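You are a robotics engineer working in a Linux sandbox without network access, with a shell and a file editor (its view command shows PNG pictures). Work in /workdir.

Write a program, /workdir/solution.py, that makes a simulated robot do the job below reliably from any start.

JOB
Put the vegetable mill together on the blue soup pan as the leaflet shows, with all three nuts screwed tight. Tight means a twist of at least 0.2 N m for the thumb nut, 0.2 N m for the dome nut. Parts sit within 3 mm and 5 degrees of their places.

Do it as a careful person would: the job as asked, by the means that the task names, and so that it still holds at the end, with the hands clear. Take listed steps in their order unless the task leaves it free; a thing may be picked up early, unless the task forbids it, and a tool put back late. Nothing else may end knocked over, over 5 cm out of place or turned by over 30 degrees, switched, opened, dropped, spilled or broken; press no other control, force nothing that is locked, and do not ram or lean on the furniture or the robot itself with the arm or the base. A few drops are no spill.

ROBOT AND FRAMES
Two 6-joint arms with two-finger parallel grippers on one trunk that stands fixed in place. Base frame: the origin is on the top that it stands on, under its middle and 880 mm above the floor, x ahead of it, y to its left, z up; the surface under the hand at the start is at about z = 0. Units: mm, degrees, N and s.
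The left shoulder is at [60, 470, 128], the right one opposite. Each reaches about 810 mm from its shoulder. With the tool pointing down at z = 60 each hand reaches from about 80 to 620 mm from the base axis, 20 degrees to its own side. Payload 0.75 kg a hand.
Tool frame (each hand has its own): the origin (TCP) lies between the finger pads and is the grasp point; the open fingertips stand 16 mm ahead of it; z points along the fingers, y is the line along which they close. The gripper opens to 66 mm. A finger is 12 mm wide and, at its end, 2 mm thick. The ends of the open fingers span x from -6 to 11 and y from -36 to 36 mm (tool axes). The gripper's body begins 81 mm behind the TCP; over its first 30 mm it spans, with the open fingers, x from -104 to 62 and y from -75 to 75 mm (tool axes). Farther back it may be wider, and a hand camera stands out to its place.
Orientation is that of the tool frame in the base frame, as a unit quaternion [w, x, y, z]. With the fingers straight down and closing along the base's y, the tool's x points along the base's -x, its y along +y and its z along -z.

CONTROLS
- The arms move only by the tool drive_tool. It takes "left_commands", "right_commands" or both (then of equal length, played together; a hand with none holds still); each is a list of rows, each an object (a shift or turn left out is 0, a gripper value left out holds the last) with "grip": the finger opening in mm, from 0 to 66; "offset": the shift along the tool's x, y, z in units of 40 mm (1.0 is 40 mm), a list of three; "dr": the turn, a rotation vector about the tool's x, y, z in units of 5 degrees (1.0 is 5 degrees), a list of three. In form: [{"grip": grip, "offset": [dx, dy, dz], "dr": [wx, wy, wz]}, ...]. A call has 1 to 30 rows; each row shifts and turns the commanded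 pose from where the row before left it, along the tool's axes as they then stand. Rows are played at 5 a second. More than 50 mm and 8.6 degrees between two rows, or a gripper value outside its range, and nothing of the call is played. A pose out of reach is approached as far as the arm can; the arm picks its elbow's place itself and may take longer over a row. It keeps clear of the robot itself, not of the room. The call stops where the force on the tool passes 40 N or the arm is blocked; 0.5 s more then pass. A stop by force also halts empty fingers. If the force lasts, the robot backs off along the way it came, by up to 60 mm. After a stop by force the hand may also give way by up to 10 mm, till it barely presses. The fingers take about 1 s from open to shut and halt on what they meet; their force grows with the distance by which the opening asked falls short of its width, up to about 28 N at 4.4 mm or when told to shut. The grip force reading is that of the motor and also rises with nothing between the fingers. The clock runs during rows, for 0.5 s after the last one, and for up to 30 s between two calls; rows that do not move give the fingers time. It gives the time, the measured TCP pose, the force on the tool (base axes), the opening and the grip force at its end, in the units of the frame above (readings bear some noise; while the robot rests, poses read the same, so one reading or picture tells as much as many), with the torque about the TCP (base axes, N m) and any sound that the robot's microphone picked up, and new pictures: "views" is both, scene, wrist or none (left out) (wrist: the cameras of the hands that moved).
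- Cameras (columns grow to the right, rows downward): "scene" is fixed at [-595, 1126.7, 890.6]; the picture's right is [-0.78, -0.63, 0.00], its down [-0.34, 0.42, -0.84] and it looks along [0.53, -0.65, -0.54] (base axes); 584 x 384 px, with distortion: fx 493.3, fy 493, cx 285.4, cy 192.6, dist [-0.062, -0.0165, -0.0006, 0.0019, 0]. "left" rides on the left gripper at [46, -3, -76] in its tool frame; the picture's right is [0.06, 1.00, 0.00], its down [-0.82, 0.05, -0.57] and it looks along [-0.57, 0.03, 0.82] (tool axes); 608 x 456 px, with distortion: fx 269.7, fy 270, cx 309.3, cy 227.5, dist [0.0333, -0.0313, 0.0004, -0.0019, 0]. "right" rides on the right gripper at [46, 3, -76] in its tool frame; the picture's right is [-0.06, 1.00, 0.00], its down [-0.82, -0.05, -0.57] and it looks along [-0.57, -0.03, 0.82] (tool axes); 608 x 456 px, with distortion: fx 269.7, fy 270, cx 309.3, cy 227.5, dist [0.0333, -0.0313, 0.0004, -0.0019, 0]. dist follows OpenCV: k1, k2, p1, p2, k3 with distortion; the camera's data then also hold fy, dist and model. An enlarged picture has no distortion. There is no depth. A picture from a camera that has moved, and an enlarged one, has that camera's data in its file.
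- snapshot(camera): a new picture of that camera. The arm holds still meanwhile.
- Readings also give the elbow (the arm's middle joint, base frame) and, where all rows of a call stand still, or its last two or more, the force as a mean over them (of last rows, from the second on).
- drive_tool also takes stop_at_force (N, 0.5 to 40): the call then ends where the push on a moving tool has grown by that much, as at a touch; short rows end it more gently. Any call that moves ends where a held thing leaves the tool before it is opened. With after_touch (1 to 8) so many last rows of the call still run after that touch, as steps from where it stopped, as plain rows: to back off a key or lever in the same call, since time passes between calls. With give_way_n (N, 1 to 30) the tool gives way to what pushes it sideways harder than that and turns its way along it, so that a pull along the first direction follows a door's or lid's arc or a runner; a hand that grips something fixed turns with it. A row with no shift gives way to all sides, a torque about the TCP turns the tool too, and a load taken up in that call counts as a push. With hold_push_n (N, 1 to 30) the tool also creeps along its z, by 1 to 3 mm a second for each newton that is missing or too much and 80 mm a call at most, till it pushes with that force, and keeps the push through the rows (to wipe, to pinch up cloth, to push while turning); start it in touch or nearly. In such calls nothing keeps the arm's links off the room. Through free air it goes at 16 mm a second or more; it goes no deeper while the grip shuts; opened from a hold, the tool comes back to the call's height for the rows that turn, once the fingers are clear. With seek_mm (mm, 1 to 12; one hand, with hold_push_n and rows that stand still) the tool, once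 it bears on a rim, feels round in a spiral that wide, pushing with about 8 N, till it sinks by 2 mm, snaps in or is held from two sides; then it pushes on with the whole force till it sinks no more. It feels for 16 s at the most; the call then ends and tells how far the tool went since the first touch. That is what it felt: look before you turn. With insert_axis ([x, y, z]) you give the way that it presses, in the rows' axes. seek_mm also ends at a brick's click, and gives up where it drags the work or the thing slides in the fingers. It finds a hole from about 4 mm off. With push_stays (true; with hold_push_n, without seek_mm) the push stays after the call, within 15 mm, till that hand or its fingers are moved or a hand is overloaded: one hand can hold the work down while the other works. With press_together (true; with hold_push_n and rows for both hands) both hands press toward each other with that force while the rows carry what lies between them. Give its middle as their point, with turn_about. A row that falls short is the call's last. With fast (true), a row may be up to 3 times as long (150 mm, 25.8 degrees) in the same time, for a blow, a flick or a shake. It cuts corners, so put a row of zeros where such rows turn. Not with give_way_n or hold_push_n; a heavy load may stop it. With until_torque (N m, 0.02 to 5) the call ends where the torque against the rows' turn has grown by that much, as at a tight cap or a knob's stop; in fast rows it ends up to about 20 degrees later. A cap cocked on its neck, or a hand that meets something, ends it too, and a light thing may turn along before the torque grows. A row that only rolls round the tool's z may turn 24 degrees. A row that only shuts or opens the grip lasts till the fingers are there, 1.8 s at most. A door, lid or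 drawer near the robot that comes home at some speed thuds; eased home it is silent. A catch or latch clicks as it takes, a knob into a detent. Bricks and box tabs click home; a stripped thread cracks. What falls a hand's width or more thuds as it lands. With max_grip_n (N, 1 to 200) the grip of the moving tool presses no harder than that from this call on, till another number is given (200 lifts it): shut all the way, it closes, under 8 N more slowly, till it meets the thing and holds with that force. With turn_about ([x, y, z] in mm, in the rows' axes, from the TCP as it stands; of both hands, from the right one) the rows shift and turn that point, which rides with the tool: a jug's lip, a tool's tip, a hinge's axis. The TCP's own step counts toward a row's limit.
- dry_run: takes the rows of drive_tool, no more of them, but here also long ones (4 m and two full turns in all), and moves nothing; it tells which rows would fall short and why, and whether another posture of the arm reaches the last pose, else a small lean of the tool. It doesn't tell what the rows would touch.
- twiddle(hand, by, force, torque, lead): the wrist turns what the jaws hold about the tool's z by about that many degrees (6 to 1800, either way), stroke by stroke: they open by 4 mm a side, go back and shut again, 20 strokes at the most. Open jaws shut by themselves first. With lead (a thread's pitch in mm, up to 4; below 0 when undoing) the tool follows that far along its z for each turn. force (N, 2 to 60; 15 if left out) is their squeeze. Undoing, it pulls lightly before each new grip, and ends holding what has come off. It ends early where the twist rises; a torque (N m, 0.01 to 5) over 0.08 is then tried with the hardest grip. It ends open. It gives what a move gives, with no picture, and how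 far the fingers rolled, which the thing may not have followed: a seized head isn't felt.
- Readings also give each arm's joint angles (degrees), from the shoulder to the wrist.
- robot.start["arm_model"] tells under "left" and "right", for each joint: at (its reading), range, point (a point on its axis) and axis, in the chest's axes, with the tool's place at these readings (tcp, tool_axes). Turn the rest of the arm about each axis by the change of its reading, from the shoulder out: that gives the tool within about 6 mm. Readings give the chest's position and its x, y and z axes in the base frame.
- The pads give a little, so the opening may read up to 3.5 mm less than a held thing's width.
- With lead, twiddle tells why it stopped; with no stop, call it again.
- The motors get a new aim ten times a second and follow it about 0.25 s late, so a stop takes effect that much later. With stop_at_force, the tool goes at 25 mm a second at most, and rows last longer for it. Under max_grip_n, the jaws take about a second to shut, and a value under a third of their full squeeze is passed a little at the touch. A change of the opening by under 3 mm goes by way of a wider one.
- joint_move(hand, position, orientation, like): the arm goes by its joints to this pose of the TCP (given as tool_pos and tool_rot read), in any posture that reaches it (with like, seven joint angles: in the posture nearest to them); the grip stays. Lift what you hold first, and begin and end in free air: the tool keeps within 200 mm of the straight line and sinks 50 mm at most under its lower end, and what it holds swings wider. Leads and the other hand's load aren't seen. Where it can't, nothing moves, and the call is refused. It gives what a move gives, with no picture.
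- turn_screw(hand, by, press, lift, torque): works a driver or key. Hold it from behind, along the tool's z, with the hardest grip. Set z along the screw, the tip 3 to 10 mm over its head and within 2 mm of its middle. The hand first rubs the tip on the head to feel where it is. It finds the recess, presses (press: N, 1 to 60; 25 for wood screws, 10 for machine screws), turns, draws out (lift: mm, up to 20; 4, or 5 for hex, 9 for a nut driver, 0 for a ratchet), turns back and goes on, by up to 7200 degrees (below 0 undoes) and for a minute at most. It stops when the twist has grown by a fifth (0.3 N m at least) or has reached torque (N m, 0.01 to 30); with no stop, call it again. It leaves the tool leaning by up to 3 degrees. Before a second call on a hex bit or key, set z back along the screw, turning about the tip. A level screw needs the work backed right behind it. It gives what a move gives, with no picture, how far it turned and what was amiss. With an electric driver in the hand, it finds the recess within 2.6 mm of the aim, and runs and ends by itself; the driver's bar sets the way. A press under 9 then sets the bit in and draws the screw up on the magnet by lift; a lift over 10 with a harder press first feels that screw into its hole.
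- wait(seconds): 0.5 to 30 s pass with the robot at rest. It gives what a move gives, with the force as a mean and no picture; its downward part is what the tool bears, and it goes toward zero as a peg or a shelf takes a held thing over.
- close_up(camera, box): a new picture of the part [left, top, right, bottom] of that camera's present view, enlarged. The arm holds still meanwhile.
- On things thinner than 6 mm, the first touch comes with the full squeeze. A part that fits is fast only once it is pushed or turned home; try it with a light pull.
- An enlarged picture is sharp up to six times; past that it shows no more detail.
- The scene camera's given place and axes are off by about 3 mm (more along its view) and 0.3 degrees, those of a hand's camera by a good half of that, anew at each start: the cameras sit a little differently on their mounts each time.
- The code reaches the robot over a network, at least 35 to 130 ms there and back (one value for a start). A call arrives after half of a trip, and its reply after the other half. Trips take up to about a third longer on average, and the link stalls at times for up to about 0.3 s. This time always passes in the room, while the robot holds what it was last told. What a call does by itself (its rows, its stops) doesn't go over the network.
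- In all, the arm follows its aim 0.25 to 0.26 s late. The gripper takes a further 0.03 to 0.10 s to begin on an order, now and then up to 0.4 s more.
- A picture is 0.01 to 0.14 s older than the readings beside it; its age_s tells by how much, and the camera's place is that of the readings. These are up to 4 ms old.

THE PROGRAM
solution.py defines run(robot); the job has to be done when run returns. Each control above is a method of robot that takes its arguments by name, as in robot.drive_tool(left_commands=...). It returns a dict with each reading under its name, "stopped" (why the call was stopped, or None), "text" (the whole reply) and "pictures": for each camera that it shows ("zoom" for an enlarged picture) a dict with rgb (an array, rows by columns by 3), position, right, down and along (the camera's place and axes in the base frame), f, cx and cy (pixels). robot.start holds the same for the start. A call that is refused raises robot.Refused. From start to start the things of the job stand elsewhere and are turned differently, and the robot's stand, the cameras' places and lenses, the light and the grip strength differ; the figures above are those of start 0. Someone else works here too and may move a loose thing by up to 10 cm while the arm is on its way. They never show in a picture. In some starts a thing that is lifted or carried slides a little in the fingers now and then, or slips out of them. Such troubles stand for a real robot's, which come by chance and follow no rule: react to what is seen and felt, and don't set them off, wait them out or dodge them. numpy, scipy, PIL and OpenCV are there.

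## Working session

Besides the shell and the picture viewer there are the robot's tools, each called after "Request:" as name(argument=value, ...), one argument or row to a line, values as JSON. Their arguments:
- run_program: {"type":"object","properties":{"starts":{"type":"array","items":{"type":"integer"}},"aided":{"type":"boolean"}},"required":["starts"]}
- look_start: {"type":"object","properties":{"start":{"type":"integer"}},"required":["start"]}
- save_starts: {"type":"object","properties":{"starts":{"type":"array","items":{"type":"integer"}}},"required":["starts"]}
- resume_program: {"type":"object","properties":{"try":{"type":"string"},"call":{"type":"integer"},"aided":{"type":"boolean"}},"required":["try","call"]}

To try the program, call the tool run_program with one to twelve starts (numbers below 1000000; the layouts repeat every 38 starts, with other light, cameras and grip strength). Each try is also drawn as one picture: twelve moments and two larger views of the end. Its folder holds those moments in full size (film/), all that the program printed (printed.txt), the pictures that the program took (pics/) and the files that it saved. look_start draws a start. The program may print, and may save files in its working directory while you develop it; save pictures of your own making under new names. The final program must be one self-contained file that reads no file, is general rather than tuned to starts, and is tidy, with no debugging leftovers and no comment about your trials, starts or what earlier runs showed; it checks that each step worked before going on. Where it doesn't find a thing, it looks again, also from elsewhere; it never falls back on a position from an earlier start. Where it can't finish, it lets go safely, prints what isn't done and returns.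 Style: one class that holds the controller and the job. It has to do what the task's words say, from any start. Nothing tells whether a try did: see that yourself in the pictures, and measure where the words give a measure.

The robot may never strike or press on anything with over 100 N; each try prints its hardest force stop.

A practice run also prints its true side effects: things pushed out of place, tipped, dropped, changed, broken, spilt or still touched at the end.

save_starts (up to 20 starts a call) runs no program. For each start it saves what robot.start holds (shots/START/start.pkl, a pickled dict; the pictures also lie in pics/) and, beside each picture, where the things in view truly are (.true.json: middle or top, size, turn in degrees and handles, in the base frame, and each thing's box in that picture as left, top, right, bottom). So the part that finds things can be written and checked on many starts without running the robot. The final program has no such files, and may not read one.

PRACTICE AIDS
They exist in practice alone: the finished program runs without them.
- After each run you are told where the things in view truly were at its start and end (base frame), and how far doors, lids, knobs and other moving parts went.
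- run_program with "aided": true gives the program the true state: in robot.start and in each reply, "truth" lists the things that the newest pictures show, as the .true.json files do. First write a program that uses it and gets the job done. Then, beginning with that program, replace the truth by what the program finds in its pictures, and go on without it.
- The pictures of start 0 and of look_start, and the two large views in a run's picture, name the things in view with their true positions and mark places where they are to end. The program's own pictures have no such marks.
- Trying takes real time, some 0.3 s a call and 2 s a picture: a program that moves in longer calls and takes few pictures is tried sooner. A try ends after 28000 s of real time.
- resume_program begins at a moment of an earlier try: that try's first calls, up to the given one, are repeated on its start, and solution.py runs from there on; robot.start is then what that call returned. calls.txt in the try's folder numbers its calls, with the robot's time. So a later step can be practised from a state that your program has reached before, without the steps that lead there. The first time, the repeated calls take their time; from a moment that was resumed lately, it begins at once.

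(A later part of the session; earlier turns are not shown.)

```bash
cd /workdir && ls -la && wc -l *.py
```

```text
total 154652
drwxr-xr-x  9 agent agent     4096 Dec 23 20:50 .
drwxr-xr-x 22 root  root      4096 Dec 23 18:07 ..
drwxr-xr-x  2 agent agent     4096 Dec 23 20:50 __pycache__
-rw-r--r--  1 agent agent     1642 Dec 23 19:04 armfit.py
-rw-r--r--  1 agent agent     4585 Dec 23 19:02 ba.py
-rw-r--r--  1 agent agent 87645530 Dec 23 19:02 ba0.pkl
-rw-r--r--  1 agent agent 70560638 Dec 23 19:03 ba1.pkl
-rw-r--r--  1 agent agent     2151 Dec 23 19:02 ba2.py
drwxr-xr-x  2 agent agent     4096 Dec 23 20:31 ck
-rw-r--r--  1 agent agent     4893 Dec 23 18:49 ctl.py
-rw-r--r--  1 agent agent     2563 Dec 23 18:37 dev.py
-rw-r--r--  1 agent agent     1361 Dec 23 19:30 dims.json
-rw-r--r--  1 agent agent     6812 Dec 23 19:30 est.py
-rw-r--r--  1 agent agent     1521 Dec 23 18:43 geo.py
-rw-r--r--  1 agent agent      647 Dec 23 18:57 grid.py
-rw-r--r--  1 agent agent     1404 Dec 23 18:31 kin.py
-rw-r--r--  1 agent agent      255 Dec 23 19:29 lay.py
-rw-r--r--  1 agent agent      463 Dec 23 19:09 ov.py
-rw-r--r--  1 agent agent     6897 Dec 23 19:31 parts.py
drwxr-xr-x  2 agent agent     4096 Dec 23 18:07 pics
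-rw-r--r--  1 agent agent     3490 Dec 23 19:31 plan.py
-rwxr-xr-x  1 agent agent      276 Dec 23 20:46 rep.sh
-rw-r--r--  1 agent agent     4080 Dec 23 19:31 rig.py
drwxr-xr-x 40 agent agent     4096 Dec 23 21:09 runs
-rw-r--r--  1 agent agent      900 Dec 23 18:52 sheet.py
drwxr-xr-x 40 agent agent     4096 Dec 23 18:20 shots
-rw-r--r--  1 agent agent     1011 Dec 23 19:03 show.py
-rw-r--r--  1 agent agent      661 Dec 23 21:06 solution.py
drwxr-xr-x  3 agent agent     4096 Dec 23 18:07 start0
-rw-r--r--  1 agent agent     1083 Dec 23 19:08 t_est.py
-rw-r--r--  1 agent agent      773 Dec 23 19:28 t_grip.py
drwxr-xr-x  2 agent agent     4096 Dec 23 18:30 v
-rw-r--r--  1 agent agent     4953 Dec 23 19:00 vis.py
-rw-r--r--  1 agent agent     3678 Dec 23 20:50 xp.py
   31 armfit.py
   80 ba.py
   41 ba2.py
   86 ctl.py
   50 dev.py
  127 est.py
   32 geo.py
   10 grid.py
   31 kin.py
    7 lay.py
    8 ov.py
   86 parts.py
   61 plan.py
   68 rig.py
   15 sheet.py
   18 show.py
   14 solution.py
   19 t_est.py
   13 t_grip.py
   88 vis.py
   49 xp.py
  934 total
```

```bash
cd /workdir && cat geo.py ctl.py
```

```text
import numpy as np, cv2
def rx(a):
    c,s=np.cos(a),np.sin(a); return np.array([[1,0,0],[0,c,-s],[0,s,c]])
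def ry(a):
    c,s=np.cos(a),np.sin(a); return np.array([[c,0,s],[0,1,0],[-s,0,c]])
def rz(a):
    c,s=np.cos(a),np.sin(a); return np.array([[c,-s,0],[s,c,0],[0,0,1]])
def exp(v): return cv2.Rodrigues(np.array(v,float))[0]
from scipy.spatial.transform import Rotation as Rot
def log(R): return Rot.from_matrix(R).as_rotvec()
def frame(p=(0,0,0),R=None):
    T=np.eye(4); T[:3,3]=p
    if R is not None: T[:3,:3]=R
    return T
UP,FORE,TOOL,CR=305.94,300.,200.,np.arctan2(60,300)
SH={'left':np.array([60,470,128.]),'right':np.array([60,-470,128.])}
def fk(h,q,jac=False):
    R0=rz(q[0]); e=SH[h]+R0@ry(q[1]+CR)[:,2]*UP
    R2=R0@ry(q[1]+q[2]); w=e+R2[:,2]*FORE
    R3=R2@rz(q[3]); R=R3@ry(q[4])@rz(q[5]); p=w+R[:,2]*TOOL
    if not jac: return frame(p,R)
    A=np.array([[0,0,1],R0[:,1],R0[:,1],R2[:,2],R3[:,1],R[:,2]]); O=np.array([SH[h],SH[h],e,w,w,w])
    return frame(p,R),np.c_[np.cross(A,p-O),A].T
def ik(h,T):
    w=T[:3,3]-T[:3,2]*TOOL-SH[h]; d=np.linalg.norm(w)
    a0=np.arctan2(w[1],w[0])
    bend=np.arccos(np.clip((d*d-UP*UP-FORE*FORE)/(2*UP*FORE),-1,1))
    up=np.arccos(w[2]/d)-np.arctan2(FORE*np.sin(bend),UP+FORE*np.cos(bend))
    M=(rz(a0)@ry(up+bend)).T@T[:3,:3]
    return np.array([a0,up-CR,bend+CR,np.arctan2(M[1,2],M[0,2]),np.arccos(M[2,2]),np.arctan2(M[2,1],-M[2,0])])
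def rpose(r,h):
    q=r[h+'_tool_rot']; return frame(r[h+'_tool_pos'],Rot.from_quat([q[1],q[2],q[3],q[0]]).as_matrix())
import numpy as np, pickle
from types import SimpleNamespace as NS
from geo import *
rad=np.radians; deg=np.degrees
STIFF=np.array([75,76,145,32,38,14.])
BAND=rad([.15,1.0,.52,.16,.28,.15])
LO=rad([-170,-100,20,-170,5,-172]); HI=rad([170,68,174,170,123,172])
DOWN=np.diag([-1.,1,-1])
def down(p,yaw,lean=0): return frame(p,rz(rad(yaw))@ry(-rad(lean))@DOWN)
class Ctl:
    def __init__(s,robot):
        s.robot=robot; s.log=[]; s.out=open('out.txt','w'); s.pics={}
        s.arm={h:NS(cmd=rpose(robot.start,h),lag=np.zeros(6)) for h in SH}
        s.absorb(robot.start); s.log.append(('start',{},robot.start))
        s.T={}
        for x in robot.start.get('truth',[]): s.T.setdefault(x['name'],[]).append(x)
    def say(s,*a):
        with np.printoptions(precision=2,suppress=True,linewidth=200): print(len(s.log)-1,*a,file=s.out,flush=True)
    def absorb(s,r):
        s.pics.update(r.get('pictures',{}))
        if 'left_tool_pos' not in r: return
        s.r=r
        for h,a in s.arm.items():
            a.read=rpose(r,h); a.q=ik(h,a.read); a.J=fk(h,a.q,True)[1]
            F=np.array(r[h+'_contact_force'])/1000; a.felt=-a.J.T@np.r_[F,r[h+'_torque']-np.cross(a.read[:3,2]*TOOL,F)]/STIFF
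            a.opening=r[h+'_opening']
    def call(s,name,**k):
        r=getattr(s.robot,name)(**k); s.log.append((name,k,r)); s.absorb(r); return r
    def save(s): pickle.dump(s.log,open('log.pkl','wb'))
    def sync(s,h):
        a=s.arm[h]; q=Rot.from_matrix(a.cmd[:3,:3]).as_quat()
        s.call('joint_move',hand=h,position=a.cmd[:3,3].tolist(),orientation=[float(q[3]),*map(float,q[:3])]); a.lag=np.clip(a.felt,-BAND,BAND)
    def send(s,h,qs,grip=None,**k):
        a=s.arm[h]; rows=[]; q0=a.q; c0=last=ik(h,a.cmd); lag=a.lag; sag=c0-q0-lag
        for q in qs:
            q=np.clip(q,LO,HI); d=np.linalg.inv(a.cmd)@fk(h,q)
            n=int(np.ceil(max(1e-6,np.linalg.norm(d[:3,3])/44,deg(np.linalg.norm(log(d[:3,:3])))/7.5)))
            for t in np.arange(1,n+1)/n:
                T=fk(h,last+(q-last)*t); d=np.linalg.inv(a.cmd)@T; a.cmd=T
                rows.append({'offset':(d[:3,3]/40).tolist(),'dr':(deg(log(d[:3,:3]))/5).tolist()})
            lag=np.clip(lag+q-last,-BAND,BAND); last=q
        if grip is not None: rows[0]['grip']=grip
        for i in range(0,len(rows),30):
            r=s.call('drive_tool',**{h+'_commands':rows[i:i+30]},**(k if i+30>=len(rows) else {}))
            if r['stopped'] or 'out of reach' in r['text']:
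                s.say('STOP',r['stopped'],[l for l in r['text'].split('\n') if 'reach' in l])
                a.lag=np.clip(a.felt,-BAND,BAND); a.cmd=fk(h,a.q+sag+a.lag); return r
        moved=np.abs(a.q-q0)>rad(.3)
        a.lag=np.where(moved,lag,np.clip(a.lag+last-c0-(a.q-q0),-BAND,BAND))
        return r
    def follow(s,h,path,**k):
        a=s.arm[h]; lag=a.lag; qs=[]; anchor=a.q.copy(); sag=ik(h,a.cmd)-a.q-lag
        for n in path:
            d=n-anchor; go=np.abs(d)>rad(.04)
            lag=np.where(go,np.sign(d)*np.maximum(lag*np.sign(d),.85*BAND),lag)
            anchor=np.where(go,n,anchor)
            qs.append(anchor+sag+lag)
        return s.send(h,qs,**k)
    def line(s,h,T,step=30,**k):
        a=s.arm[h]; v=log(a.read[:3,:3].T@T[:3,:3]); d=T[:3,3]-a.read[:3,3]
        n=int(max(1,np.ceil(np.linalg.norm(d)/step),np.ceil(deg(np.linalg.norm(v))/6)))
        return s.follow(h,[ik(h,frame(a.read[:3,3]+d*t,a.read[:3,:3]@exp(v*t))) for t in np.arange(1,n+1)/n],**k)
    def swing(s,h,T,**k):
        a=s.arm[h]; q0=a.q; q1=ik(h,T)
        def cyl(T,q):
            w=T[:3,3]-SH[h]; return np.r_[np.arctan2(w[1],w[0]),np.hypot(w[0],w[1]),w[2]], rz(-q[0])@T[:3,:3]@rz(-q[5])
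        c0,M0=cyl(a.read,q0); c1,M1=cyl(T,q1); v=log(M0.T@M1)
        def at(t):
            c=c0+(c1-c0)*t; q=q0+(q1-q0)*t
            return frame(SH[h]+[c[1]*np.cos(c[0]),c[1]*np.sin(c[0]),c[2]],rz(q[0])@M0@exp(v*t)@rz(q[5]))
        P=[at(t) for t in np.linspace(0,1,21)]
        n=int(np.ceil(20*max(max(np.linalg.norm(b[:3,3]-a_[:3,3])/30,deg(np.linalg.norm(log(a_[:3,:3].T@b[:3,:3])))/6) for a_,b in zip(P,P[1:]))))
        return s.follow(h,[ik(h,at(t)) for t in np.arange(1,n+1)/n],**k)
    def err(s,h,T):
        a=s.arm[h]; return np.r_[a.read[:3,3]-T[:3,3],deg(log(a.read[:3,:3]@T[:3,:3].T))]
    def travel(s,h,T,z=200,**k):
        a=s.arm[h]; z=max(z,a.read[2,3],T[2,3])
        if a.read[2,3]<z-20: U=a.read.copy(); U[2,3]=z; s.line(h,U)
        if T[2,3]<z-20: U=T.copy(); U[2,3]=z; s.swing(h,U); return s.line(h,T,**k)
        return s.swing(h,T,**k)
    def zoom(s,c,P,half):
        p=s.pics[c]; d=np.array(P)-p['position']
        u=np.array([p['cx'],p['cy']])+p['f']*np.array([d@p['right'],d@p['down']])/(d@p['along'])
        H,W=p['rgb'].shape[:2]; hh=half*H/W
        u=np.clip(u,[half,hh],[W-half,H-hh])
        return s.call('close_up',camera=c,box=[int(u[0]-half),int(u[1]-hh),int(u[0]+half),int(u[1]+hh)])
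```

```bash
cd /workdir && cat vis.py parts.py dims.json est.py
```

```text
import numpy as np, cv2
from types import SimpleNamespace as NS
from scipy.spatial import ConvexHull
from geo import *
inv=np.linalg.inv
def camera(pic):
    R=np.array([pic['right'],pic['down'],pic['along']],float).T; U,_,V=np.linalg.svd(R)
    return frame(pic['position'],U@V)
def move(T,X): return X@T[:3,:3].T+T[:3,3]
def step(d): return frame(d[:3],exp(d[3:]))
def gap(A,B):
    D=inv(A)@B; return np.r_[D[:3,3],log(D[:3,:3])]
class View:
    def __init__(s,pic):
        s.rgb=pic['rgb']; s.H,s.W=s.rgb.shape[:2]
        s.f=np.array([pic['f'],pic.get('fy',pic['f'])]); s.c=np.array([pic['cx'],pic['cy']]); s.dist=np.array(pic.get('dist',np.zeros(5)),float)
        s.T=camera(pic); s._img=None; s._fld={}
    @property
    def img(s):
        if s._img is None: s._img=cv2.GaussianBlur(np.sqrt(s.rgb.astype(np.float32)+12)*22,(0,0),.7)
        return s._img
    def pix(s,X):
        z=np.maximum(X[...,2],1); x=X[...,0]/z; y=X[...,1]/z; r=np.minimum(x*x+y*y,2.4); k1,k2,p1,p2,k3=s.dist
        g=1+r*(k1+r*(k2+r*k3))
        return np.stack([x*g+2*p1*x*y+p2*(r+2*x*x),y*g+p1*(r+2*y*y)+2*p2*x*y],-1)*s.f+s.c
    def project(s,X,T=None):
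        T=s.T if T is None else T
        return s.pix((X-T[:3,3])@T[:3,:3])
    def field(s,sig):
        if sig not in s._fld:
            gx=cv2.Sobel(s.img,-1,1,0,scale=1/8); gy=cv2.Sobel(s.img,-1,0,1,scale=1/8)
            a,b,c=(gx*gx).sum(2),(gy*gy).sum(2),(gx*gy).sum(2)
            v=np.dstack([a-b,2*c])/(a+b+100)[...,None]
            s._fld[sig]=cv2.GaussianBlur(v,(0,0),sig)
        return s._fld[sig]
# ---- shapes
def curve(P): return np.c_[P[1:-1],(P[2:]-P[:-2])/np.linalg.norm(P[2:]-P[:-2],axis=1,keepdims=True)]
def ring(r,z,n=60,c=(0,0),a0=0,a1=2*np.pi,flute=0,rise=0,phase=0):
    t=(np.arange(-1,n+1)+.5)/n; a=a0+t*(a1-a0); r=r+flute*np.cos(12*a+phase)
    return curve(np.c_[c[0]+r*np.cos(a),c[1]+r*np.sin(a),z+rise*t])
def seg(a,b,n=10):
    return curve(np.linspace(a,b,n+2))
def flanks(eye,a,ra,b,rb,n=10):
    a,b=np.array(a,float),np.array(b,float); L=np.linalg.norm(b-a); u=(b-a)/L; h=(eye-a)@u; e=eye-a-h*u; d=np.linalg.norm(e)+1e-6
    co=(ra+(rb-ra)*h/L)/d; si=np.sqrt(1-co*co) if abs(co)<.95 else np.nan
    return np.vstack([seg(a+ra*w,b+rb*w,n) for w in ((co*e+sg*si*np.cross(u,e))/d for sg in (1,-1))])
def post(eye,r0,z0,r1,z1,n=10,c=(0,0)): return flanks(eye,(*c,z0),r0,(*c,z1),r1,n)
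def oblong(x0,x1,y0,y1,z,nx,ny,cut=0):
    return np.vstack([seg([x0+cut,y,z],[x1-cut,y,z],nx) for y in (y0,y1)]+[seg([x,y0+cut,z],[x,y1-cut,z],ny) for x in (x0,x1)])
def lathe(profile,c=(0,0)): return [(*c,*a,*b) for a,b in zip(profile,profile[1:])]
def box(x0,x1,y0,y1,z0,z1,m=.3): return np.c_[np.r_[-np.eye(3),np.eye(3)],np.array([-x0,-y0,-z0,x1,y1,z1])-m]
def hull(P,m=0):
    E=ConvexHull(P).equations; return np.c_[E[:,:3],m-E[:,3]]
def hidden(X,eye,cones,blocks,gap=1):
    d=eye-X; L=np.linalg.norm(d,axis=1,keepdims=True); d=d/L; X=X+gap*d; out=np.zeros(len(X),bool)
    with np.errstate(all='ignore'):
        if len(cones):
            cx,cy,r0,z0,r1,z1=np.array(cones,float).T; z1=np.where(z1==z0,z0+1e-3,z1)
            x,y,z=X[:,:1]-cx,X[:,1:2]-cy,X[:,2:]-z0; k=(r1-r0)/(z1-z0); r=r0+k*z; dr=k*d[:,2:]
            A=d[:,:1]**2+d[:,1:2]**2-dr*dr; B=x*d[:,:1]+y*d[:,1:2]-r*dr; C=x*x+y*y-r*r; root=np.sqrt(B*B-A*C)
            for t in ((-B+root)/A,(-B-root)/A):
                w=(z+t*d[:,2:])/(z1-z0); out|=((t>0)&(t<L)&(w>=0)&(w<=1)).any(1)
        for P in blocks:
            num=P[:,3]-X@P[:,:3].T; den=d@P[:,:3].T; t=num/den
            out|=np.maximum(np.where(den<0,t,0).max(1),0)<np.minimum(np.where(den>=0,t,1e9).min(1),L[:,0])
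    return out
def candidates(v,u,n,reach,K=4):
    t=np.c_[-n[:,1],n[:,0]]; s=np.arange(-reach-2,reach+2.1,.5,dtype=np.float32)
    P=0
    for w in (-1.5,0,1.5):
        m=((u+w*t)[:,None]+s[None,:,None]*n[:,None]).astype(np.float32)
        P=P+cv2.remap(v.img,m[...,0],m[...,1],cv2.INTER_CUBIC,borderMode=cv2.BORDER_REPLICATE)/3
    g=np.linalg.norm(P[:,2:]-P[:,:-2],axis=2); a,b,c=g[:,:-2],g[:,1:-1],g[:,2:]
    pk=np.where((b>a)&(b>=c),b,0); off=s[2:-2]+.25*(a-c)/np.minimum(a-2*b+c,-1e-6)
    ix=np.argsort(-pk,1)[:,:K]
    return np.take_along_axis(off,ix,1),np.take_along_axis(pk,ix,1)
def linear(v,rel,S):
    X=S[:,:3]; u=v.pix(move(rel,X)); D=np.stack([(v.pix(move(rel,X+.05*e))-u)/.05 for e in np.eye(3)],-1)
    t=np.einsum('nij,nj->ni',D,S[:,3:6]); t/=np.linalg.norm(t,axis=1,keepdims=True)+1e-9
    return u,np.c_[t[:,1],-t[:,0]],np.concatenate([D,np.cross(X[:,None],D)],2)
def draw(v,pts,scale=1,box=None):
    im=v.rgb.copy(); o=np.zeros(2)
    if box: im=im[box[1]:box[3],box[0]:box[2]]; o=np.array(box[:2])
    im=cv2.resize(im,None,fx=scale,fy=scale,interpolation=cv2.INTER_CUBIC)
    for u,col in pts:
        for p in u:
            if np.isfinite(p).all() and np.abs(p).max()<5000: cv2.circle(im,tuple(int(x) for x in (((p-o+.5)*scale-.5)*16)),int(16*(1.3 if scale>1 else 1)),col,-1,cv2.LINE_AA,4)
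    return im
from vis import *
import json,os
P0=dict(pan_ro=88,pan_zo=84,pan_ri=83.5,pan_zi=84.5,pan_r0=82,pan_r1=86.5,pan_hx=112.5,pan_hz=76,pan_hy=20,pan_hr=4,pan_hy0=22,pan_hz0=70,
 disc_r=60,disc_t=2,hub_r=10,hub_z=18,hub_c=5.3,
 bar_w=13,bar_l=122,bar_z=7.5,bar_hx=110,bar_hr=4.8,bar_cr=7.8,
 bowl_r=96,bowl_ri=93,bowl_z=70,led_r=50,led_z=3,led_r2=62,led_z2=12,fl_r=92,fl_z=14,lug_y=15,lug_x0=93,lug_x1=123,lug_z=73,stud_r=3,stud_x=110,stud_z=93,
 h_y0=110,h_y1=188,h_w=13,h_z=74,h_z0=64,
 pad_cr=11,pad_cz=30,pad_r=6,pad_z1=74,pad_z2=86,pad_s=4,pad_tr=2.8,pad_b0=10,pad_b1=28,pad_br=56,
 nut_r=13,nut_f=.5,nut_h=3,nut_z=16,nut_p=0,dome_r=12.5,dome_f=.5,dome_z=16,dome_r1=12,dome_z1=18,dome_r2=10.5,dome_z2=20,
 spr_r=9.4,spr_ri=7.4,spr_z=39,
 cr_w=10,cr_x0=-10,cr_x1=78,cr_z=12,cr_h=5,cr_k=68,cr_r0=8.5,cr_r1=11.5,cr_z1=36,cr_r2=11,cr_z2=46,cr_r3=7,
 lf_a=58,lf_0=2,lf_1=308,brd_x=137.5,brd_y=125,
 fa_x=7.3,fa_y=.2,fa_z=16.5,fb_x=-1.4,fb_y=0,fc_x=-22,fc_y=5,fd_x=13,fd_y=33,fo_y=2)
if os.path.exists('/workdir/dims.json'): P0.update(json.load(open('/workdir/dims.json')))
def pan(p,eye):
    E=[ring(p.pan_ro,p.pan_zo,120),ring(p.pan_ri,p.pan_zi,120),post(eye,p.pan_r0,10,p.pan_r1,75,14)]
    for sg in (1,-1):
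        E+=[flanks(eye,(sg*p.pan_hx,-15,p.pan_hz),p.pan_hr,(sg*p.pan_hx,15,p.pan_hz),p.pan_hr,10)]
        E+=[flanks(eye,(sg*90,k*p.pan_hy0,p.pan_hz0),p.pan_hr,(sg*109,k*p.pan_hy,p.pan_hz-1),p.pan_hr,5) for k in (1,-1)]
    return E,lathe([(0,3),(p.pan_r0-3,3),(p.pan_ri+.3,83.5),(87.2,83.5),(p.pan_r0-1,0)]),[]
def disc(p,eye):
    return [ring(p.disc_r,p.disc_t,100),ring(p.hub_r,p.hub_z,30),ring(p.hub_c,p.hub_z,20),post(eye,p.hub_r,4,p.hub_r,17,6)],lathe([(59.5,0),(59.5,1.5),(p.hub_r-.3,1.5),(p.hub_r-.3,17.5),(0,17.5)]),[]
def bar(p,eye):
    E=[oblong(-p.bar_l,p.bar_l,-p.bar_w,p.bar_w,z,40,5,7) for z in (p.bar_z,8-p.bar_z)]+[ring(p.bar_hr,8,16,(x,0)) for x in (p.bar_hx,-p.bar_hx)]
    return E+[ring(p.bar_cr,8,24)],[],[box(-122,122,-p.bar_w,p.bar_w,.5,7.5)]
def board(p,eye):
    return [oblong(-p.brd_x,p.brd_x,-p.brd_y,p.brd_y,z,40,40,4) for z in (9,0)],[],[box(-137,137,-124.5,124.5,0,8.5)]
def bowl(p,eye):
    E=[ring(p.bowl_r,p.bowl_z,120),ring(p.bowl_ri,p.bowl_z,120),ring(p.led_r,p.led_z,80),ring(p.led_r2,p.led_z2,60),ring(p.fl_r,p.fl_z,80)]
    C=lathe([(p.led_r+.5,0),(p.led_r+.5,p.led_z-.3),(p.led_r2+.3,p.led_z-.3),(p.led_r2+.5,p.led_z2-.3),(p.bowl_ri+.3,p.bowl_z-.3),(p.bowl_r-.5,p.bowl_z-.3),(p.led_r2+3,p.fl_z-.3),(p.fl_r-.5,p.fl_z-.3)]); B=[]
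    for sg in (1,-1):
        x0,x1=sorted((sg*p.lug_x0,sg*p.lug_x1))
        E+=[oblong(x0,x1,-p.lug_y,p.lug_y,p.lug_z,10,10),post(eye,p.stud_r,77,p.stud_r,92,6,(sg*p.stud_x,0)),ring(2.2,p.stud_z,6,(sg*p.stud_x,0))]
        B+=[box(x0,x1,-p.lug_y,p.lug_y,p.lug_z-4,p.lug_z)]; C+=lathe([(2.6,73),(2.6,92)],(sg*p.stud_x,0))
    E+=[oblong(-p.h_w,p.h_w,-p.h_y1,-p.h_y0,z,4,16,5) for z in (p.h_z,p.h_z0)]
    return E,C,B+[box(-p.h_w,p.h_w,-p.h_y1,-p.h_y0,p.h_z0,p.h_z)]
A0,A1=-np.pi/2,-2*np.pi
def paddle(p,eye):
    s=p.pad_s
    E=[ring(p.pad_cr,p.pad_cz,24),post(eye,p.pad_r,p.pad_cz+2,p.pad_r,p.pad_z1,16),ring(p.pad_r,p.pad_z1,16),post(eye,p.pad_tr,p.pad_z2+1,p.pad_tr,98,5),ring(2.1,100,6)]
    E+=[seg([x,y,p.pad_z1+1],[x,y,p.pad_z2],4) for x in (s,-s) for y in (s,-s)]
    E+=[ring(p.pad_br,p.pad_b0,70,a0=A0,a1=A1,rise=p.pad_b1-p.pad_b0)]+[seg([14*np.cos(a),14*np.sin(a),z],[56*np.cos(a),56*np.sin(a),z],10) for a,z in ((A0,p.pad_b0),(A1,p.pad_b1))]
    return E,lathe([(p.pad_cr-.3,p.pad_cz-.3),(p.pad_r-.3,p.pad_cz-.3),(p.pad_r-.3,p.pad_z1-.3),(0,p.pad_z1-.3),(2.5,p.pad_z2),(2.5,99),(0,99)]),[box(-s,s,-s,s,70,p.pad_z2)]
def nut(p,eye):
    return [ring(p.nut_r,z,48,flute=p.nut_f,phase=p.nut_p) for z in (p.nut_z,p.nut_z0)]+[ring(p.nut_h,p.nut_z,16)],lathe([(p.nut_r-.5,p.nut_z0),(p.nut_r-.5,15.7),(0,15.7)]),[]
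def dome(p,eye):
    return [ring(p.dome_r,0,48,flute=p.dome_f,phase=p.nut_p),ring(p.dome_r1,p.dome_z1,36),ring(p.dome_r2,p.dome_z2,36),post(eye,p.dome_r+.3,1,p.dome_r+.3,15,5)],lathe([(12,0),(12,16),(p.dome_r1-.3,p.dome_z1-.3),(p.dome_r2-.3,p.dome_z2-.3),(0,p.dome_z2-.3)]),[]
def spring(p,eye):
    return [post(eye,p.spr_r,1,p.spr_r,39,16),ring(p.spr_r,p.spr_z,24),ring(p.spr_ri,p.spr_z,24),ring(p.spr_r,1,24)],lathe([(7,0),(p.spr_r-.4,0),(p.spr_r-.4,36)]),[]
def crank(p,eye):
    k=(p.cr_k,0); E=[oblong(-p.cr_h,p.cr_h,-p.cr_h,p.cr_h,p.cr_z,5,5)]
    for z in (p.cr_z,0):
        E+=[seg([0,y,z],[p.cr_k,y,z],20) for y in (p.cr_w,-p.cr_w)]+[ring(p.cr_w,z,10,(p.cr_x0+p.cr_w,0),np.pi/2,1.5*np.pi),ring(p.cr_w,z,10,(p.cr_x1-p.cr_w,0),-np.pi/2,np.pi/2)]
    E+=[post(eye,p.cr_r0,p.cr_z,p.cr_r1,p.cr_z1,8,k),post(eye,p.cr_r1,p.cr_z1,p.cr_r2,p.cr_z2,3,k),ring(p.cr_r2,p.cr_z2,16,k)]
    return E,lathe([(p.cr_r0-.3,p.cr_z),(p.cr_r1-.3,p.cr_z1),(p.cr_r2-.3,p.cr_z2),(p.cr_r3,49.5),(0,49.5)],k)+sum([lathe([(p.cr_w-.4,0),(p.cr_w-.4,p.cr_z-.3),(0,p.cr_z-.3)],(x,0)) for x in (p.cr_x0+p.cr_w,p.cr_x1-p.cr_w)],[]),[box(0,p.cr_k,-p.cr_w,p.cr_w,0,p.cr_z)]
def fingers(p,opening):
    E=[];B=[]
    for sg in (1,-1):
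        m=lambda *P:(np.array(P,float)+[0,opening/2,0])*[1,sg,1]
        a,o,b,c,d=m((p.fa_x,p.fa_y,p.fa_z),(p.fa_x,p.fo_y,p.fa_z),(p.fb_x,p.fb_y,p.fa_z),(p.fc_x,p.fc_y,-52),(p.fd_x,p.fd_y,-40))
        E+=[seg(a,b,6),seg(b,c,24),seg(o,o+(d-o)*.7,16)]
        B+=[hull(np.vstack([a,o,b,c,d,m((19,4,-37),(-22,24,-55),(-25,6,-60))]),.8),hull(m(*[(x,y,z) for y in (3.5,27) for x,z in ((19,-36),(25,-40),(27,-47),(20,-58),(-20,-60),(-20,-75),(10,-75))]),.5)]
    return np.vstack(E),B
def leaflet(p,eye):
    R=rx(np.radians(p.lf_a)); E=oblong(-210,210,p.lf_0,p.lf_1,0,40,30)
    return [np.c_[E[:,:3]@R.T,E[:,3:]@R.T]],[],[hull(np.array([[x,y,z] for x in (-209,209) for y in (1,296) for z in (-.5,-3)])@R.T)]
MODEL=dict(leaflet=leaflet,pan=pan,disc=disc,bar=bar,board=board,bowl=bowl,paddle=paddle,nut=nut,dome=dome,spring=spring,crank=crank)
NAMES={'vegetable mill leaflet':'leaflet','enamel soup pan':'pan','sieve disc':'disc','cross bar':'bar','mill parts board':'board','mill bowl':'bowl','mill paddle':'paddle','thumb nut':'nut','dome nut':'dome','mill spring':'spring','mill crank':'crank'}
def truth_pose(x):
    R=rz(np.radians(x['yaw'])); p=np.array([*x['centre'][:2],x['foot_top_z'][0]]); n=NAMES[x['name']]
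    if n=='bowl': p=p+R@[0,44.3,0]
    if n=='crank': p=p+R@[-33.3,0,0]
    if n=='leaflet': p=p+R@[0,-96,0]
    if n=='board': R=R@rz(np.pi/2)
    return frame(p,R)
def truth(things):
    T={}
    for x in things:
        if x['name'] in NAMES:
            n=NAMES[x['name']]; O=truth_pose(x)
            if n=='nut':
                n='nut1' if 'nut1' not in T or np.linalg.norm(T['nut1'][:3,3]-O[:3,3])<1 else 'nut2'
            T[n]=O
    return T
def start_truth(st): return truth([x for c in ('scene','left','right') for x in json.load(open(f'/workdir/shots/{st%38}/pics/000_{c}.true.json'))['things']])
def model(name,p,eye): return MODEL[name.rstrip('12')](p,eye)
{"pan_ro": 87.8, "pan_zo": 85, "pan_ri": 82.6, "pan_zi": 85, "pan_r0": 83.2, "pan_r1": 86.6, "pan_hx": 111, "pan_hz": 72, "pan_hy": 19, "pan_hr": 4, "pan_hy0": 21, "pan_hz0": 69, "disc_r": 60.0, "disc_t": 3, "hub_r": 11.1, "hub_z": 18.0, "hub_c": 4.2, "bar_w": 12.9, "bar_l": 122.0, "bar_z": 7.7, "bar_hx": 108.0, "bar_hr": 3.6, "bar_cr": 6.1, "bowl_r": 98.1, "bowl_ri": 94.8, "bowl_z": 70, "led_r": 49.8, "led_z": 2.9, "led_r2": 61.1, "led_z2": 11.9, "fl_r": 92.2, "fl_z": 14.7, "lug_y": 13.9, "lug_x0": 93.1, "lug_x1": 123.0, "lug_z": 74.1, "stud_r": 2.8, "stud_x": 108, "stud_z": 94, "h_y0": 112, "h_y1": 186, "h_w": 12, "h_z": 72, "h_z0": 62, "pad_cr": 10.9, "pad_cz": 25, "pad_r": 5.5, "pad_z1": 78.5, "pad_z2": 89, "pad_s": 3.9, "pad_tr": 2.8, "pad_b0": 3.5, "pad_b1": 24.5, "pad_br": 56, "nut_r": 13, "nut_f": 0.4, "nut_h": 2.8, "nut_z": 16.0, "nut_p": 3.14, "dome_r": 12.6, "dome_f": 0.4, "dome_z": 16.0, "dome_r1": 12.3, "dome_z1": 16, "dome_r2": 11, "dome_z2": 19.5, "spr_r": 9, "spr_ri": 7.2, "spr_z": 39, "cr_w": 10.5, "cr_x0": -12, "cr_x1": 78, "cr_z": 11.2, "cr_h": 3.8, "cr_k": 66.5, "cr_r0": 7.6, "cr_r1": 11.3, "cr_z1":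 31, "cr_r2": 11.4, "cr_z2": 44.1, "cr_r3": 7.0, "brd_x": 137.5, "brd_y": 125.0, "fa_x": 7.3, "fa_y": 0.2, "fa_z": 16.5, "fb_x": -1.4, "fb_y": 0.0, "fc_x": -22.0, "fc_y": 5.0, "fd_x": 19, "fd_y": 22, "fo_y": 2.0, "nut_z0": 5}from parts import *
rad=np.radians; deg=np.degrees
P=NS(**P0)
SLACK=rad([.08,.1,.1,.15,.15,.15])
ARM_SD=np.r_[[.04]*6,[6]*3,[.004]*3,[.008]*4,SLACK,[1.7]*3,[.003]*3]
THINGS=['pan','bowl','board','disc','paddle','spring','bar','nut1','nut2','crank','dome','leaflet']
def spread(*a): return np.r_[a[:3],rad(a[3:])]
def fit_edges(v,rel,C,edges,rng):
    """best local step of rel under prior C"""
    w,V=np.linalg.eigh(C); L=V*np.sqrt(np.maximum(w,1e-12)); z=np.zeros(6)
    def lin(z):
        T=rel@step(L@z); S=edges(T)
        if len(S)<8: return None
        u,n,D=linear(v,T,S); return u,n,D@L,np.hypot(.6,.2*v.f[0]/move(T,S[:,:3])[:,2])
    def climb(score,scales,n0):
        Z=np.vstack([z,rng.normal(size=(n0,6))*1.2]); k=1
        for i,sc in enumerate(scales):
            best=Z[np.argsort(-score(Z,sc)+.01*(Z*Z).sum(1))[:30]]
            step_=rng.normal(size=(500,6))@shrink(sc).T
            Z=np.vstack([best,best[rng.integers(0,30,500)]+step_])
        return best[0]
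    r=lin(z)
    if r is None: return None
    u,n,D,tol=r; k=rng.permutation(len(u))[:220]; G=np.einsum('nij,nik->jk',D,D)/len(u); wide=np.sqrt(np.trace(G))
    shrink=lambda sc: np.linalg.cholesky(inv(np.eye(6)*4+G*4/sc**2))
    if wide>4:
        o=np.c_[n[k,0]**2-n[k,1]**2,2*n[k,0]*n[k,1]]
        def score(Z,sc):
            U=np.rint(u[k]+np.einsum('nij,mj->mni',D[k],Z)).astype(int)
            return (v.field(sc)[np.clip(U[...,1],0,v.H-1),np.clip(U[...,0],0,v.W-1)]*o).sum(2).mean(1)*sc*2
        z=climb(score,[s for s in (8,6,6,4,4,3,3,2,2) if s<max(wide/1.5,2.1)],int(np.clip(wide*200,600,5000)))
        r=lin(z)
        if r is None: return None
        u,n,D,tol=r; k=rng.permutation(len(u))[:220]
    reach=int(np.clip(2.5*wide,4,9)+tol.mean()); off,pk=candidates(v,u[k],n[k],reach,5); pk=pk**2/(pk**2+64); J=np.einsum('ni,nij->nj',n[k],D[k]); z0=z
    grid=np.arange(-reach-3,reach+3.1,.25); t=tol.mean()
    def score(Z,sc):
        tab=(pk[...,None]*np.exp(-(off[...,None]-grid)**2/2/sc**2)).max(1)
        return tab[np.arange(len(k)),np.clip(np.rint(((Z-z0)@J.T-grid[0])*4).astype(int),0,len(grid)-1)].mean(1)
    if wide>4:
        Z0=z0+rng.normal(size=(1200,6))@shrink(6).T
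    else: Z0=rng.normal(size=(1200,6))*1.2
    Z=np.vstack([z,Z0])
    for sc in np.array([2,1.6,1.3,1,1,1])*t:
        best=Z[np.argsort(-score(Z,sc)+.01*(Z*Z).sum(1))[:30]]
        Z=np.vstack([best,best[rng.integers(0,30,400)]+rng.normal(size=(400,6))@shrink(sc*1.5).T])
    z=best[0]; r=lin(z); z0=z
    if r is None: return None
    u,n,D,tol=r; off,pk=candidates(v,u,n,int(3*t+2)); pk=pk**2/(pk**2+64); J=np.einsum('ni,nij->nj',n,D)
    for i in range(8):
        e=off-(J@(z-z0))[:,None]; w=pk*np.exp(-(e/tol[:,None])**2/2); hit=w.max(1); w=w/(w.sum(1,keepdims=True)+.15); W=w.sum(1)
        res=(w*e).sum(1)/(W+1e-9); W=W/tol**2*2*min(1,3/np.sqrt(len(W)))
        H=(J.T*W)@J; b=(J.T*W)@res
        if i<7: z=z+np.linalg.solve(H+np.eye(6),b-z)*1.3
    Li=inv(L)
    return NS(step=L@z,H=Li.T@H@Li,b=Li.T@(b+H@z),quality=hit.mean(),count=len(u),sigma=np.linalg.norm(z),u=u+D@(z-z0),hit=hit,wide=wide)
class Est:
    def init_est(s,start):
        s.ix={}; n=0
        for k in ['left','right']+THINGS:
            m=len(ARM_SD) if k in SH else 6; s.ix[k]=np.arange(n,n+m); n+=m
        s.x=np.zeros(n); s.P=np.zeros((n,n)); s.thing={}; s.rng=np.random.default_rng(0); s.mount={}; s.q={}
        for h in SH:
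            s.P[s.ix[h],s.ix[h]]=ARM_SD**2; s.x[s.ix[h][12:16]]=rad([0,.15,.5,.2])
            s.mount[h]=inv(rpose(start,h))@camera(start['pictures'][h]); s.q[h]=ik(h,rpose(start,h))
    def moved(s,h,q):
        d=np.abs(q-s.q[h]).sum(); s.q[h]=q
        k=s.ix[h][16:22]; f=np.exp(-d/.6-min(.08,d*8))
        s.x[k]*=f; s.P[k]*=f; s.P[:,k]*=f; s.P[k,k]+=(1-f*f)*SLACK**2
    def tool(s,h,q=None,x=None):
        q=s.q[h] if q is None else q; a=(s.x if x is None else x)[s.ix[h]]
        dq=a[:6]+a[16:22]; dq[1:5]-=a[12:16]*fk(h,q,True)[1][2,1:5]/[500,300,200,200]
        return frame(SH[h])@step(a[6:12])@frame(-SH[h])@fk(h,q+dq)
    def reading(s,h,T):
        R=T
        for i in range(4): R=R@inv(s.tool(h,ik(h,R)))@T
        return R
    def eye(s,h,x=None):
        x=s.x if x is None else x
        return s.tool(h,x=x)@s.mount[h]@step(x[s.ix[h][22:]])
    def pose(s,name,x=None):
        x=s.x if x is None else x
        if name is None: return np.eye(4)
        if name in SH: return s.tool(name,x=x)
        t=s.thing[name]; return s.pose(t.on,x)@t.pose@step(x[s.ix[name]])
    def chain(s,name): return [] if name is None else [name] if name in SH else [name]+s.chain(s.thing[name].on)
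    def put(s,name,on,pose,sd):
        k=s.ix[name]; s.thing[name]=NS(on=on,pose=pose); s.x[k]=0; s.P[k]=0; s.P[:,k]=0; s.P[k,k]=spread(*sd)**2
    def loosen(s,name,sd):
        k=s.ix[name]; s.P[k,k]+=spread(*sd)**2
    def shape(s,name,h,eye):
        if name in SH:
            E,B=fingers(P,s.r[name+'_opening']); return [E],[],B
        return model(name,P,eye)
    def edges(s,v,name):
        cam=s.eye(v.hand); others=[]
        for m in [*s.thing,v.hand]:
            if m!=name:
                T=inv(s.pose(m))@cam; _,C,B=s.shape(m,v.hand,T[:3,3])
                others.append((T if m==v.hand or v.hand in s.chain(m) else None,inv(s.pose(m))@s.pose(name),C,[b+[0,0,0,1.2] for b in B] if m==v.hand else B))
        def at(rel):
            eye=inv(rel)[:3,3]; E,C,B=s.shape(name,v.hand,eye); S=np.vstack(E); X=move(rel,S[:,:3]); u=v.pix(X)
            S=S[np.isfinite(u).all(1)&(X[:,2]>20)&(u>4).all(1)&(u<[v.W-5,v.H-5]).all(1)]
            if name not in SH and len(S): S=S[~hidden(S[:,:3],eye,C,B)]
            for A,T,C,B in others:
                T=T if A is None else A@rel
                if len(S): S=S[~hidden(move(T,S[:,:3]),move(T,eye),C,B)]
            return S
        return at
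    def view(s,h,pic):
        v=View(pic); v.hand=h; v.fits={}; s.moved(h,ik(h,v.T@inv(s.mount[h]))); return v
    def fit(s,v,name,need=.35,keep=True):
        h=v.hand; f=lambda x: inv(s.eye(h,x))@s.pose(name,x); rel=f(s.x); A=np.zeros((6,len(s.x)))
        for i in np.unique(np.concatenate([s.ix[k] for k in s.chain(name)+[h]])):
            x=s.x.copy(); x[i]+=1e-4; A[:,i]=gap(rel,f(x))*1e4
        C=A@s.P@A.T; R=np.diag(spread(.12,.12,.12,.05,.05,.1)**2)
        r=fit_edges(v,rel,C+R,s.edges(v,name),s.rng); v.fits[name]=r
        if r is None: return None
        r.ok=r.quality>need and r.sigma<5
        if r.ok:
            F=inv(np.eye(6)+r.H@R); K=s.P@A.T@inv(np.eye(6)+F@r.H@C)
            s.x+=K@F@r.b
            if keep: s.P-=K@F@r.H@A@s.P; s.P=(s.P+s.P.T)/2
        return r
def overlay(v,scale=1,box=None):
    F=[r for r in v.fits.values() if r]
    return draw(v,[(r.u[r.hit>.3],(0,255,0) if r.ok else (255,255,0)) for r in F]+[(r.u[r.hit<=.3],(255,0,255)) for r in F],scale,box)
```

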